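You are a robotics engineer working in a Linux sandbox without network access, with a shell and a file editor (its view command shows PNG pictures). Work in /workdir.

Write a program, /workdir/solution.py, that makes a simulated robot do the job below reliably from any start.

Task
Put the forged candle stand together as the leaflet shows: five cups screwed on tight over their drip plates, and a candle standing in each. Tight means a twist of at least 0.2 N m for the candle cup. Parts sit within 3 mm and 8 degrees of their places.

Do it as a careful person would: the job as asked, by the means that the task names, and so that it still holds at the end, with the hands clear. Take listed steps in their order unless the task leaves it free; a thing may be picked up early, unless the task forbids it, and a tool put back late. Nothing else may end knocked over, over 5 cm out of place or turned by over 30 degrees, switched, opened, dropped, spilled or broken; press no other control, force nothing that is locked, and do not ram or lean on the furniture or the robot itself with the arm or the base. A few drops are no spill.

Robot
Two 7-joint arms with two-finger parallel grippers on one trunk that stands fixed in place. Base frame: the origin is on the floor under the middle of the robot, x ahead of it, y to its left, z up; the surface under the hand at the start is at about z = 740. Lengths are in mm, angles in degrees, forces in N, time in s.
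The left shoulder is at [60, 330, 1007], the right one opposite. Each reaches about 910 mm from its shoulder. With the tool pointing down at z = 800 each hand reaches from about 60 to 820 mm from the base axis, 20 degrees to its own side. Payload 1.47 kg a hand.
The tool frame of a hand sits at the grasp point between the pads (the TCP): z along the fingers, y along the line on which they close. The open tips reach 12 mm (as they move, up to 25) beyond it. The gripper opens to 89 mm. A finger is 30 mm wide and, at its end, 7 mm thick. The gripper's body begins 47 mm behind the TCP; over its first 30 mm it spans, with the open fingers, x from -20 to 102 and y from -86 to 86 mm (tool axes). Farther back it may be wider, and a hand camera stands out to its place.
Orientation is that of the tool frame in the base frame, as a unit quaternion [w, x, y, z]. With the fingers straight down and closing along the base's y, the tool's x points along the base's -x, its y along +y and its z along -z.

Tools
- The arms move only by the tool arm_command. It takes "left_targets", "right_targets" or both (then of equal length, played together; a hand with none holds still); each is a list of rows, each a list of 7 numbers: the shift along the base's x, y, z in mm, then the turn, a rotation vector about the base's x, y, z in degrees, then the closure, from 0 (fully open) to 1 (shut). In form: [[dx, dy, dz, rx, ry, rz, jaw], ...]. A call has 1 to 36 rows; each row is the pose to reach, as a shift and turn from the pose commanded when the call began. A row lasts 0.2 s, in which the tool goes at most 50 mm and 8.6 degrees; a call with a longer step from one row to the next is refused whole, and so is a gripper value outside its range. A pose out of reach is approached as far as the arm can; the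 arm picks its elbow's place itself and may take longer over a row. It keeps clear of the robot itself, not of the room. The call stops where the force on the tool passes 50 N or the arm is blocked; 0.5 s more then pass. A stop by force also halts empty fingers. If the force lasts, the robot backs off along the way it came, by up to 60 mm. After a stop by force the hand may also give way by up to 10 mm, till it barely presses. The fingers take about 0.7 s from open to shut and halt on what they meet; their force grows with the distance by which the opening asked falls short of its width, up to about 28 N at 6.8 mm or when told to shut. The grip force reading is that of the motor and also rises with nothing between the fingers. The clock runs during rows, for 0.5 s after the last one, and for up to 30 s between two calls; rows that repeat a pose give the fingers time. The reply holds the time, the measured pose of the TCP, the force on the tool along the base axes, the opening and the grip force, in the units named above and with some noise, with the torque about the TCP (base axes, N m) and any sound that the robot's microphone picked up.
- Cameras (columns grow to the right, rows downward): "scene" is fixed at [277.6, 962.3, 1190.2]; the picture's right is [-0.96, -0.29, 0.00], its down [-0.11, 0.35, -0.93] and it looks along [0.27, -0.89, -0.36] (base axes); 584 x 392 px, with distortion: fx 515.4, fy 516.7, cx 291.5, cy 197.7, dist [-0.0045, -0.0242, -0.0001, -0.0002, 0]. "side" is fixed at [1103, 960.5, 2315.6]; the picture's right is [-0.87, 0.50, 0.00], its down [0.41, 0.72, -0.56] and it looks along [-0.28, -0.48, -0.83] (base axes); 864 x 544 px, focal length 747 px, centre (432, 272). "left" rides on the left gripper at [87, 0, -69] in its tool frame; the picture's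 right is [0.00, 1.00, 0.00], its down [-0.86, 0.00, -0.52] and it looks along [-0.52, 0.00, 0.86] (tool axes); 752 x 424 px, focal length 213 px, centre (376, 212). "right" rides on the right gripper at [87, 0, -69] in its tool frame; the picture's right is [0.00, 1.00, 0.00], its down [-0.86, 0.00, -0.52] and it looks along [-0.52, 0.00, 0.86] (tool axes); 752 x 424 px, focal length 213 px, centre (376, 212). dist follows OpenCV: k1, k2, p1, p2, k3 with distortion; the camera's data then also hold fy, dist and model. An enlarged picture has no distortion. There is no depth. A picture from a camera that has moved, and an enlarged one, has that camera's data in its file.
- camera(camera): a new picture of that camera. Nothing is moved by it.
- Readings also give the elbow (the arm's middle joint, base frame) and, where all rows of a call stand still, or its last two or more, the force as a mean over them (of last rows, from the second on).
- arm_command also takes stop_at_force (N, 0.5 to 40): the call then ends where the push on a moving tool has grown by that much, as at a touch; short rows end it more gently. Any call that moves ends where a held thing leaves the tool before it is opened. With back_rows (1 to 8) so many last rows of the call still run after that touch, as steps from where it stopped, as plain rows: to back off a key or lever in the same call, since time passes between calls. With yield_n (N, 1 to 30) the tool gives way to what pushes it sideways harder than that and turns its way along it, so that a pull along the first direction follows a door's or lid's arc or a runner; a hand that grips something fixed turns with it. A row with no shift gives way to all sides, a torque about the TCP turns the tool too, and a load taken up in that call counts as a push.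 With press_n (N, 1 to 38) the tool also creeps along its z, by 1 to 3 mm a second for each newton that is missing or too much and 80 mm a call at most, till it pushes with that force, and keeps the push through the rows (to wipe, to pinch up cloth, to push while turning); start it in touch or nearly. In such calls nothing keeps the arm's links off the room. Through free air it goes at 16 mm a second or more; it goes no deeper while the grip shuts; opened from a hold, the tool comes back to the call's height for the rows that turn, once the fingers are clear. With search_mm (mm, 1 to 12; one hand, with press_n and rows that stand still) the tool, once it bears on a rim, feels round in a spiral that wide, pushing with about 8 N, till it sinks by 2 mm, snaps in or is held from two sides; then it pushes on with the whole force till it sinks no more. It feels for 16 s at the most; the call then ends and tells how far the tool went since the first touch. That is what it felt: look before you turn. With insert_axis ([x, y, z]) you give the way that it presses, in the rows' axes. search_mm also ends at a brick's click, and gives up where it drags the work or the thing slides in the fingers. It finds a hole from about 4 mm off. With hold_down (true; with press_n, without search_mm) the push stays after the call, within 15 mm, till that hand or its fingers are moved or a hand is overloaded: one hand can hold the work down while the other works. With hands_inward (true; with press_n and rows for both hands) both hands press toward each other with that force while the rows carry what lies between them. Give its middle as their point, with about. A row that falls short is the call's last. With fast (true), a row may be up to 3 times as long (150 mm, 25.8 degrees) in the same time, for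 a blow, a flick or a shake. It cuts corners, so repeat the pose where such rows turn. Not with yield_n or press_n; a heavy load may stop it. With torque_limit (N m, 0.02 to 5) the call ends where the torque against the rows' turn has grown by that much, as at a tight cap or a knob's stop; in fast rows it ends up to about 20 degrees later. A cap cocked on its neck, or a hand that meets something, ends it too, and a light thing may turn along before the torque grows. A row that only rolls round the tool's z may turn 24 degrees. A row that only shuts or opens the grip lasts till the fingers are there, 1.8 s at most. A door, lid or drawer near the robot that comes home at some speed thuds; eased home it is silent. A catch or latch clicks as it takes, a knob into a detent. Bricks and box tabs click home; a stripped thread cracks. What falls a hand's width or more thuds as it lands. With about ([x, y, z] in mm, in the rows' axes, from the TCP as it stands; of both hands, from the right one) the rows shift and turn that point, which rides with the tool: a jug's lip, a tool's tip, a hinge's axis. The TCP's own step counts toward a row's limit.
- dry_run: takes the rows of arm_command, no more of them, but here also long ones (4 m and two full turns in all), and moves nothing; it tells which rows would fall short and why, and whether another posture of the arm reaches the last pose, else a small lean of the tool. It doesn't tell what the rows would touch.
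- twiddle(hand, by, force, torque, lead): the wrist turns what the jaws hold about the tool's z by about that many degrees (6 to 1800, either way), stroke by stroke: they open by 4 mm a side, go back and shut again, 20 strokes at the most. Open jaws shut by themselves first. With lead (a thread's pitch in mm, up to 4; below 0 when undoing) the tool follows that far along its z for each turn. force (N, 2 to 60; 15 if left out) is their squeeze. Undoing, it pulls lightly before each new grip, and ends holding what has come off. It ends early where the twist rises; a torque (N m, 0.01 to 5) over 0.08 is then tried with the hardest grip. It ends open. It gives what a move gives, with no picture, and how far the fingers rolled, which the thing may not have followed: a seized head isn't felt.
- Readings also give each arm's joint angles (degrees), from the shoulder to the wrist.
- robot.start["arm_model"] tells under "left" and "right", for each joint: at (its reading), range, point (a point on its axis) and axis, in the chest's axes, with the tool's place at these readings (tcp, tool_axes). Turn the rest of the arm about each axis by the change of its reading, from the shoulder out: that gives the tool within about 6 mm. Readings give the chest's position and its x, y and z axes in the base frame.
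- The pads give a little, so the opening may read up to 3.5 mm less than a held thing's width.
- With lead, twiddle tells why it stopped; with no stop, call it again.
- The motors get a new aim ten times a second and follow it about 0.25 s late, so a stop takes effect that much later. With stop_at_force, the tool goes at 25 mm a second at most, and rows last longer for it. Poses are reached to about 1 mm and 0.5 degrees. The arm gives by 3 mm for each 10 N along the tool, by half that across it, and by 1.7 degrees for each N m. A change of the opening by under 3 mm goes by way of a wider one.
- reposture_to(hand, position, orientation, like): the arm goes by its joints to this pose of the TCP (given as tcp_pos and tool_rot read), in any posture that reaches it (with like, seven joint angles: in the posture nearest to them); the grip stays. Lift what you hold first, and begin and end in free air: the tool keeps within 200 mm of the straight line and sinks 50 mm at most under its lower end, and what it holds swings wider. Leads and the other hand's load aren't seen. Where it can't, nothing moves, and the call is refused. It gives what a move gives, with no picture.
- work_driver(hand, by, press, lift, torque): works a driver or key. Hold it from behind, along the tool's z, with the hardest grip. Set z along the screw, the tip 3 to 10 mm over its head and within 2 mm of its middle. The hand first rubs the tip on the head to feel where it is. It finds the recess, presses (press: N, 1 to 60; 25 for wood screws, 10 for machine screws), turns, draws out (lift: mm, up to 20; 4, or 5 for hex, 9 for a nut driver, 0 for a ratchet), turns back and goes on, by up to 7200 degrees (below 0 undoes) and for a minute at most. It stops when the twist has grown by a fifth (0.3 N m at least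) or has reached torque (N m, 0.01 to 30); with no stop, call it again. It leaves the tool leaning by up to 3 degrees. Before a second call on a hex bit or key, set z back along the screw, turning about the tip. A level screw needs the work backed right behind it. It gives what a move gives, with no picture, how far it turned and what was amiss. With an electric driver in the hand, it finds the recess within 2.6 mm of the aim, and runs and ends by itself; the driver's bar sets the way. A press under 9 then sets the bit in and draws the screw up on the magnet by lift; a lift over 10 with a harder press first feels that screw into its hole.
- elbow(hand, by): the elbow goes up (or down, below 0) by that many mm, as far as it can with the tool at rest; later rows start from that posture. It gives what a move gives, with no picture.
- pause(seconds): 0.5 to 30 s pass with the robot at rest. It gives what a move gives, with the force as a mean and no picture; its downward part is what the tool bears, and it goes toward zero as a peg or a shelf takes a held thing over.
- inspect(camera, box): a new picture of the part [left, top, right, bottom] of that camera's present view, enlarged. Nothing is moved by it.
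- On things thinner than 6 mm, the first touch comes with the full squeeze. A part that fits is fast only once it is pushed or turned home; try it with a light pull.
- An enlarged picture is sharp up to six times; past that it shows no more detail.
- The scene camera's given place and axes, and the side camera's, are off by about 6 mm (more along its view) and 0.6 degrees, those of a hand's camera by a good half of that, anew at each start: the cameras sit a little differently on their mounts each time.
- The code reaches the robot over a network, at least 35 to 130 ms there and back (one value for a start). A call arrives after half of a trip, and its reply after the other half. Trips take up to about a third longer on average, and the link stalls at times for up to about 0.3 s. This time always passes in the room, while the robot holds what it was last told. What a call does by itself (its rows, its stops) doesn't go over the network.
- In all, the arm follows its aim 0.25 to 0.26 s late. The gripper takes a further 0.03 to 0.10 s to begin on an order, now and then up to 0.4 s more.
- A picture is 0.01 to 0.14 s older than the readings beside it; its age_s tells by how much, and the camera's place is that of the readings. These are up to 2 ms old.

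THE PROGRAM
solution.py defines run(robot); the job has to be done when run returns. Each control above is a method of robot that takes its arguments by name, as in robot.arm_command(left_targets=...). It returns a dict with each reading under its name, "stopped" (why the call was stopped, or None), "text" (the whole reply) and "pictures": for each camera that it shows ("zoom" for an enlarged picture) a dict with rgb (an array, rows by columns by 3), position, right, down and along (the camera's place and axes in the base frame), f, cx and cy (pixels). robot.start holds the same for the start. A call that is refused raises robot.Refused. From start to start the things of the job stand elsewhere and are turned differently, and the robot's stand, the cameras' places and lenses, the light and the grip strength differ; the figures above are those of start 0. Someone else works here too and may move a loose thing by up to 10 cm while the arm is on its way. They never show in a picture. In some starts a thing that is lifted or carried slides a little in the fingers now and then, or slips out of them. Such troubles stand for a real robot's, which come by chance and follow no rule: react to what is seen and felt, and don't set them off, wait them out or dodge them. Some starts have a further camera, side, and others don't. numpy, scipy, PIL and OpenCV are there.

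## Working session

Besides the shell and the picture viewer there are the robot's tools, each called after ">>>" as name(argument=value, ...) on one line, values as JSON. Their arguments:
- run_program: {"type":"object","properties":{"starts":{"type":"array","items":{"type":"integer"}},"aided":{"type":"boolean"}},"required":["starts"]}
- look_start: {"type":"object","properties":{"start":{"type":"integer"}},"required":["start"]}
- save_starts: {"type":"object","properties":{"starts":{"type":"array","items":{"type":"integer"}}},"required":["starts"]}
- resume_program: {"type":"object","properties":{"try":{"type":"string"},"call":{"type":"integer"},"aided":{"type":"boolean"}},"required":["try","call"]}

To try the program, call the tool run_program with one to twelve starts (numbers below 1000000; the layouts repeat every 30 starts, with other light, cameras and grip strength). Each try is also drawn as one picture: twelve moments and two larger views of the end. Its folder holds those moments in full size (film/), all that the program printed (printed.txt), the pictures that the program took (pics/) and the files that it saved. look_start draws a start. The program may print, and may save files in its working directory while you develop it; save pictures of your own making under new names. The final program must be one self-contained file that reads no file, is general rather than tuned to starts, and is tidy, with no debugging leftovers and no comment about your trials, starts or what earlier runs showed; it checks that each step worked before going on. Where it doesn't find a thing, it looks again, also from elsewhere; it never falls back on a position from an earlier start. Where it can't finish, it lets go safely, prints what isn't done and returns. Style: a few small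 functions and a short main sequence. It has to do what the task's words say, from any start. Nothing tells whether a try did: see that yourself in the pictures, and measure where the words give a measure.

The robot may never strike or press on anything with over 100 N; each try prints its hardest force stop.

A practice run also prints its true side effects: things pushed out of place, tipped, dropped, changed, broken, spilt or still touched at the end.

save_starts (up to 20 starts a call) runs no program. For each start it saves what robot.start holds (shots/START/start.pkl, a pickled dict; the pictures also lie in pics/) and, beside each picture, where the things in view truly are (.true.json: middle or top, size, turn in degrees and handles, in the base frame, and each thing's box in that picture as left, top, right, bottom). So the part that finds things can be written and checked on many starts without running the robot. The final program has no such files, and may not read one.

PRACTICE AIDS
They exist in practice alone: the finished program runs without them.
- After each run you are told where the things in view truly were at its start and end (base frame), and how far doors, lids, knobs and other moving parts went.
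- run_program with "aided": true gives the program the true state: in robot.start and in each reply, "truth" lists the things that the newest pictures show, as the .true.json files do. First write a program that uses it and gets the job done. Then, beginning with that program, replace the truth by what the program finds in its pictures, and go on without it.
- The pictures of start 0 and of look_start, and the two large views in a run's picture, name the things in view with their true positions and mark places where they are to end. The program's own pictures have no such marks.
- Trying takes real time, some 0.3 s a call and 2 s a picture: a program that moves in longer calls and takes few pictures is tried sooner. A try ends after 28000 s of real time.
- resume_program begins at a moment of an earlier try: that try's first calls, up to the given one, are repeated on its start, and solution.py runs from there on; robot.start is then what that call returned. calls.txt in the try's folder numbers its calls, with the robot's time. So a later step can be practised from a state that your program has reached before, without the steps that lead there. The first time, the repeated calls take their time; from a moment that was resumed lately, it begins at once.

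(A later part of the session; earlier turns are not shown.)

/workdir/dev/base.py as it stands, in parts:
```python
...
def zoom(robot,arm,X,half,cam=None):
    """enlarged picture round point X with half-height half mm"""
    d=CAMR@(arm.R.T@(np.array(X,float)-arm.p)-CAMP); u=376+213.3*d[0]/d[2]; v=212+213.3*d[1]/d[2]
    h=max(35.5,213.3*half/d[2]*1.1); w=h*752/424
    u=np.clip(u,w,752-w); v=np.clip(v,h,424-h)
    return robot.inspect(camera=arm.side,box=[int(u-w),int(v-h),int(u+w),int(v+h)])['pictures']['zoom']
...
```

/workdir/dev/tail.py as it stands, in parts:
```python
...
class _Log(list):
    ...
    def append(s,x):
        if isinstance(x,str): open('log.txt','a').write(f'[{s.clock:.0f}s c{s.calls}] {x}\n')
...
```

>>> run_program(starts=[131,132,133,134])

```text
start 131: the program ran to its end; ended at 1365 s after 557 calls; force stops 0; side effects: none; picture: runs/057_start131/film.png
truly, at the start (base frame, mm): candle stand foot middle [454.0, -36.0, 840.0], turned -153.0 degrees; twisted sleeve middle [761.0, 64.0, 771.0], turned -23.0 degrees; long scrolled arm middle [814.0, 277.0, 768.0], turned -101.0 degrees; brass collar middle [477.0, 160.0, 753.0], turned -110.0 degrees; short scrolled arm middle [680.0, 327.0, 765.0], turned -106.0 degrees; bright spindle middle [493.0, 394.0, 763.0], turned -15.0 degrees; drip plate middle [612.0, -212.0, 760.0], turned -90.0 degrees; candle middle [556.0, 380.0, 791.0], turned -85.0 degrees; drip plate middle [612.0, -302.0, 760.0], turned -90.0 degrees; candle middle [561.0, 324.0, 791.0], turned -85.0 degrees; drip plate middle [613.0, -392.0, 760.0], turned -90.0 degrees; candle middle [565.0, 269.0, 791.0], turned -85.0 degrees; drip plate middle [692.0, -257.0, 760.0], turned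 -90.0 degrees; candle middle [570.0, 213.0, 791.0], turned -85.0 degrees; drip plate middle [693.0, -347.0, 760.0], turned -90.0 degrees; candle middle [574.0, 157.0, 791.0], turned -85.0 degrees
truly, at the end (base frame, mm): candle stand foot middle [444.0, -25.0, 840.0], turned -153.0 degrees; twisted sleeve middle [444.0, -25.0, 795.0], turned -147.0 degrees; long scrolled arm middle [444.0, -25.0, 854.0], turned -153.0 degrees; brass collar middle [444.0, -25.0, 855.0], turned -138.0 degrees; short scrolled arm middle [444.0, -25.0, 893.0], turned 117.0 degrees; bright spindle middle [444.0, -25.0, 907.0], turned -79.0 degrees; drip plate middle [444.0, -25.0, 934.0], turned -63.0 degrees; candle middle [444.0, -25.0, 990.0], turned -104.0 degrees; drip plate middle [405.0, 53.0, 912.0], turned -18.0 degrees; candle middle [405.0, 54.0, 968.0], turned -74.0 degrees; drip plate middle [333.0, -81.0, 876.0], turned -33.0 degrees; candle middle [484.0, -103.0, 968.0], turned -89.0 degrees; drip plate middle [483.0, -103.0, 912.0], turned -18.0 degrees; candle middle [555.0, 32.0, 932.0], turned -47.0 degrees; drip plate middle [555.0, 33.0, 876.0], turned -48.0 degrees; candle middle [333.0, -82.0, 932.0], turned -104.0 degrees
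Trouble: the sleeve left the fingers
The candle stand is together.

start 132: the program ran to its end; ended at 1282 s after 505 calls; force stops 0; side effects: none; picture: runs/057_start132/film.png
truly, at the start (base frame, mm): candle stand foot middle [700.0, 20.0, 840.0], turned -143.0 degrees; twisted sleeve middle [521.0, 225.0, 771.0], turned 0.0 degrees; long scrolled arm middle [759.0, 311.0, 768.0], turned -93.0 degrees; brass collar middle [533.0, 48.0, 753.0], turned -9.0 degrees; short scrolled arm middle [704.0, 365.0, 765.0], turned -89.0 degrees; bright spindle middle [884.0, 140.0, 763.0], turned 63.0 degrees; drip plate middle [624.0, -159.0, 760.0], turned -99.0 degrees; candle middle [362.0, 314.0, 791.0], turned -71.0 degrees; drip plate middle [610.0, -248.0, 760.0], turned -99.0 degrees; candle middle [380.0, 261.0, 791.0], turned -71.0 degrees; drip plate middle [596.0, -337.0, 760.0], turned -99.0 degrees; candle middle [399.0, 208.0, 791.0], turned -71.0 degrees; drip plate middle [696.0, -216.0, 760.0], turned -99.0 degrees; candle middle [418.0, 156.0, 791.0], turned -71.0 degrees; drip plate middle [682.0, -305.0, 760.0], turned -99.0 degrees; candle middle [436.0, 103.0, 791.0], turned -71.0 degrees
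truly, at the end (base frame, mm): candle stand foot middle [425.0, -40.0, 840.0], turned -143.0 degrees; twisted sleeve middle [425.0, -39.0, 795.0], turned -43.0 degrees; long scrolled arm middle [425.0, -40.0, 854.0], turned -143.0 degrees; brass collar middle [425.0, -39.0, 855.0], turned -36.0 degrees; short scrolled arm middle [425.0, -40.0, 893.0], turned 126.0 degrees; bright spindle middle [426.0, -40.0, 907.0], turned 24.0 degrees; drip plate middle [425.0, -40.0, 934.0], turned -78.0 degrees; candle middle [425.0, -39.0, 990.0], turned -93.0 degrees; drip plate middle [374.0, 31.0, 912.0], turned -32.0 degrees; candle middle [374.0, 31.0, 968.0], turned -92.0 degrees; drip plate middle [326.0, -115.0, 876.0], turned -32.0 degrees; candle middle [477.0, -111.0, 968.0], turned -122.0 degrees; drip plate middle [476.0, -111.0, 912.0], turned -137.0 degrees; candle middle [525.0, 35.0, 932.0], turned -108.0 degrees; drip plate middle [525.0, 36.0, 876.0], turned -62.0 degrees; candle middle [325.0, -115.0, 932.0], turned -94.0 degrees
The candle stand is together.

start 133: the program ran to its end; ended at 1294 s after 496 calls; force stops 0; side effects: none; picture: runs/057_start133/film.png
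truly, at the start (base frame, mm): candle stand foot middle [647.0, 151.0, 840.0], turned -87.0 degrees; twisted sleeve middle [451.0, 295.0, 771.0], turned 22.0 degrees; long scrolled arm middle [696.0, 588.0, 768.0], turned 80.0 degrees; brass collar middle [448.0, 521.0, 753.0], turned -102.0 degrees; short scrolled arm middle [793.0, 125.0, 765.0], turned 83.0 degrees; bright spindle middle [729.0, 366.0, 763.0], turned -27.0 degrees; drip plate middle [682.0, -82.0, 760.0], turned -87.0 degrees; candle middle [537.0, 513.0, 791.0], turned -79.0 degrees; drip plate middle [686.0, -171.0, 760.0], turned -87.0 degrees; candle middle [548.0, 458.0, 791.0], turned -79.0 degrees; drip plate middle [690.0, -261.0, 760.0], turned -87.0 degrees; candle middle [558.0, 403.0, 791.0], turned -79.0 degrees; drip plate middle [764.0, -123.0, 760.0], turned -87.0 degrees; candle middle [569.0, 348.0, 791.0], turned -79.0 degrees; drip plate middle [768.0, -213.0, 760.0], turned -87.0 degrees; candle middle [580.0, 293.0, 791.0], turned -79.0 degrees
truly, at the end (base frame, mm): candle stand foot middle [441.0, -18.0, 840.0], turned -88.0 degrees; twisted sleeve middle [440.0, -19.0, 795.0], turned -20.0 degrees; long scrolled arm middle [440.0, -19.0, 854.0], turned -88.0 degrees; brass collar middle [440.0, -18.0, 855.0], turned 174.0 degrees; short scrolled arm middle [441.0, -18.0, 893.0], turned -178.0 degrees; bright spindle middle [440.0, -18.0, 907.0], turned -70.0 degrees; drip plate middle [441.0, -19.0, 934.0], turned -69.0 degrees; candle middle [441.0, -19.0, 990.0], turned -136.0 degrees; drip plate middle [528.0, -15.0, 912.0], turned -70.0 degrees; candle middle [529.0, -15.0, 968.0], turned 179.0 degrees; drip plate middle [353.0, -23.0, 912.0], turned -42.0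 degrees; candle middle [353.0, -22.0, 968.0], turned 164.0 degrees; drip plate middle [445.0, -144.0, 876.0], turned 111.0 degrees; candle middle [444.0, -144.0, 932.0], turned -91.0 degrees; drip plate middle [437.0, 106.0, 876.0], turned -144.0 degrees; candle middle [436.0, 106.0, 932.0], turned -61.0 degrees
The candle stand is together.

start 134: the program ran to its end; ended at 1167 s after 481 calls; force stops 0; side effects: none; picture: runs/057_start134/film.png
truly, at the start (base frame, mm): candle stand foot middle [684.0, -4.0, 840.0], turned 176.0 degrees; twisted sleeve middle [524.0, 128.0, 771.0], turned -114.0 degrees; long scrolled arm middle [715.0, 236.0, 768.0], turned 103.0 degrees; brass collar middle [762.0, 432.0, 753.0], turned -55.0 degrees; short scrolled arm middle [910.0, 363.0, 765.0], turned -115.0 degrees; bright spindle middle [341.0, 174.0, 763.0], turned -116.0 degrees; drip plate middle [688.0, -139.0, 760.0], turned -97.0 degrees; candle middle [525.0, 432.0, 791.0], turned -90.0 degrees; drip plate middle [677.0, -228.0, 760.0], turned -97.0 degrees; candle middle [525.0, 376.0, 791.0], turned -90.0 degrees; drip plate middle [665.0, -317.0, 760.0], turned -97.0 degrees; candle middle [525.0, 320.0, 791.0], turned -90.0 degrees; drip plate middle [762.0, -193.0, 760.0], turned -97.0 degrees; candle middle [525.0, 264.0, 791.0], turned -90.0 degrees; drip plate middle [750.0, -283.0, 760.0], turned -97.0 degrees; candle middle [525.0, 208.0, 791.0], turned -90.0 degrees
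truly, at the end (base frame, mm): candle stand foot middle [379.0, -82.0, 840.0], turned 176.0 degrees; twisted sleeve middle [379.0, -82.0, 795.0], turned -120.0 degrees; long scrolled arm middle [379.0, -81.0, 854.0], turned 176.0 degrees; brass collar middle [379.0, -81.0, 855.0], turned -122.0 degrees; short scrolled arm middle [379.0, -82.0, 893.0], turned 86.0 degrees; bright spindle middle [380.0, -82.0, 907.0], turned -138.0 degrees; drip plate middle [379.0, -81.0, 934.0], turned -70.0 degrees; candle middle [380.0, -82.0, 990.0], turned -154.0 degrees; drip plate middle [385.0, 5.0, 912.0], turned -56.0 degrees; candle middle [385.0, 6.0, 968.0], turned 177.0 degrees; drip plate middle [373.0, -170.0, 912.0], turned -49.0 degrees; candle middle [374.0, -170.0, 968.0], turned -109.0 degrees; drip plate middle [503.0, -90.0, 876.0], turned -108.0 degrees; candle middle [504.0, -89.0, 932.0], turned -94.0 degrees; drip plate middle [255.0, -74.0, 876.0], turned -93.0 degrees; candle middle [255.0, -73.0, 932.0], turned -108.0 degrees
The candle stand is together.
```

```bash
cd /workdir; cmp solution.py dev/keep/final_d.py && cmp solution.py runs/057_start134/solution.py && echo same; python3 - <<'E'
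import glob,cv2,numpy as np
rows=[]
for r in sorted(glob.glob('runs/05[67]_*')):
    Z=sorted(glob.glob(r+'/pics/*zoom.png'),key=lambda f:int(f.split('/')[-1].split('_')[0]))[-5:]
    row=np.hstack([cv2.resize((255*(cv2.imread(f)[:,190:562]/255.)**.7).astype('u1'),(150,171),interpolation=cv2.INTER_AREA) for f in Z])
    cv2.putText(row,r.split('start')[1],(3,16),0,.55,(0,255,0),2); rows.append(row)
cv2.imwrite('/tmp/m.png',np.vstack([np.hstack(rows[i:i+2]) for i in range(0,12,2)]))
E
```

```text
same
```

View /tmp/m.png

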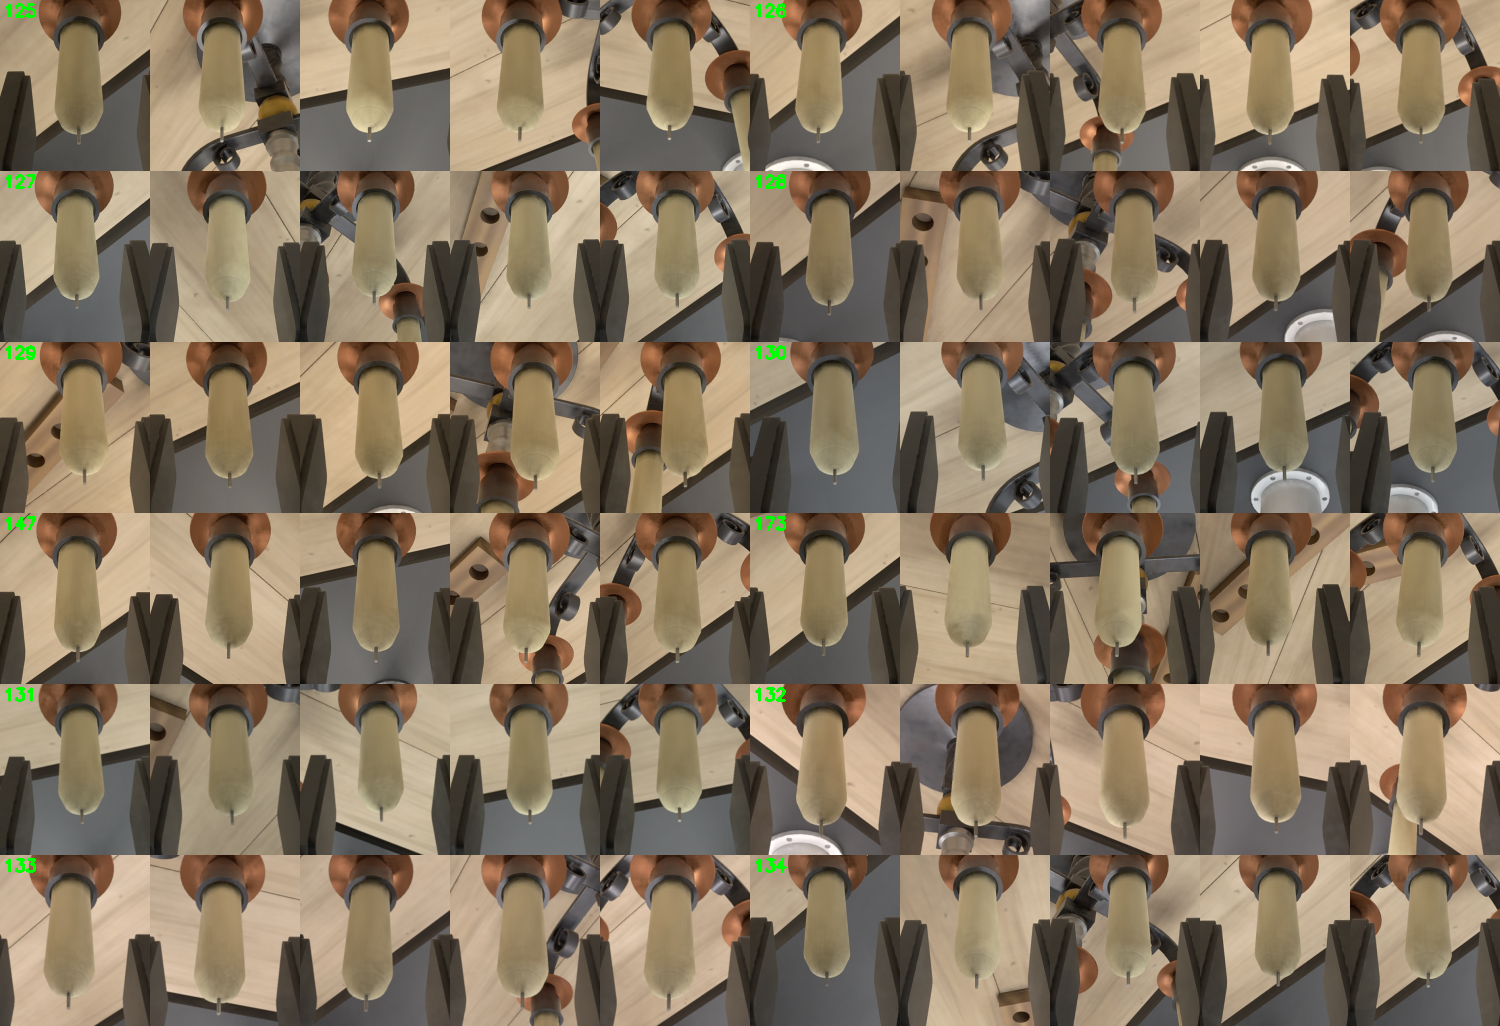

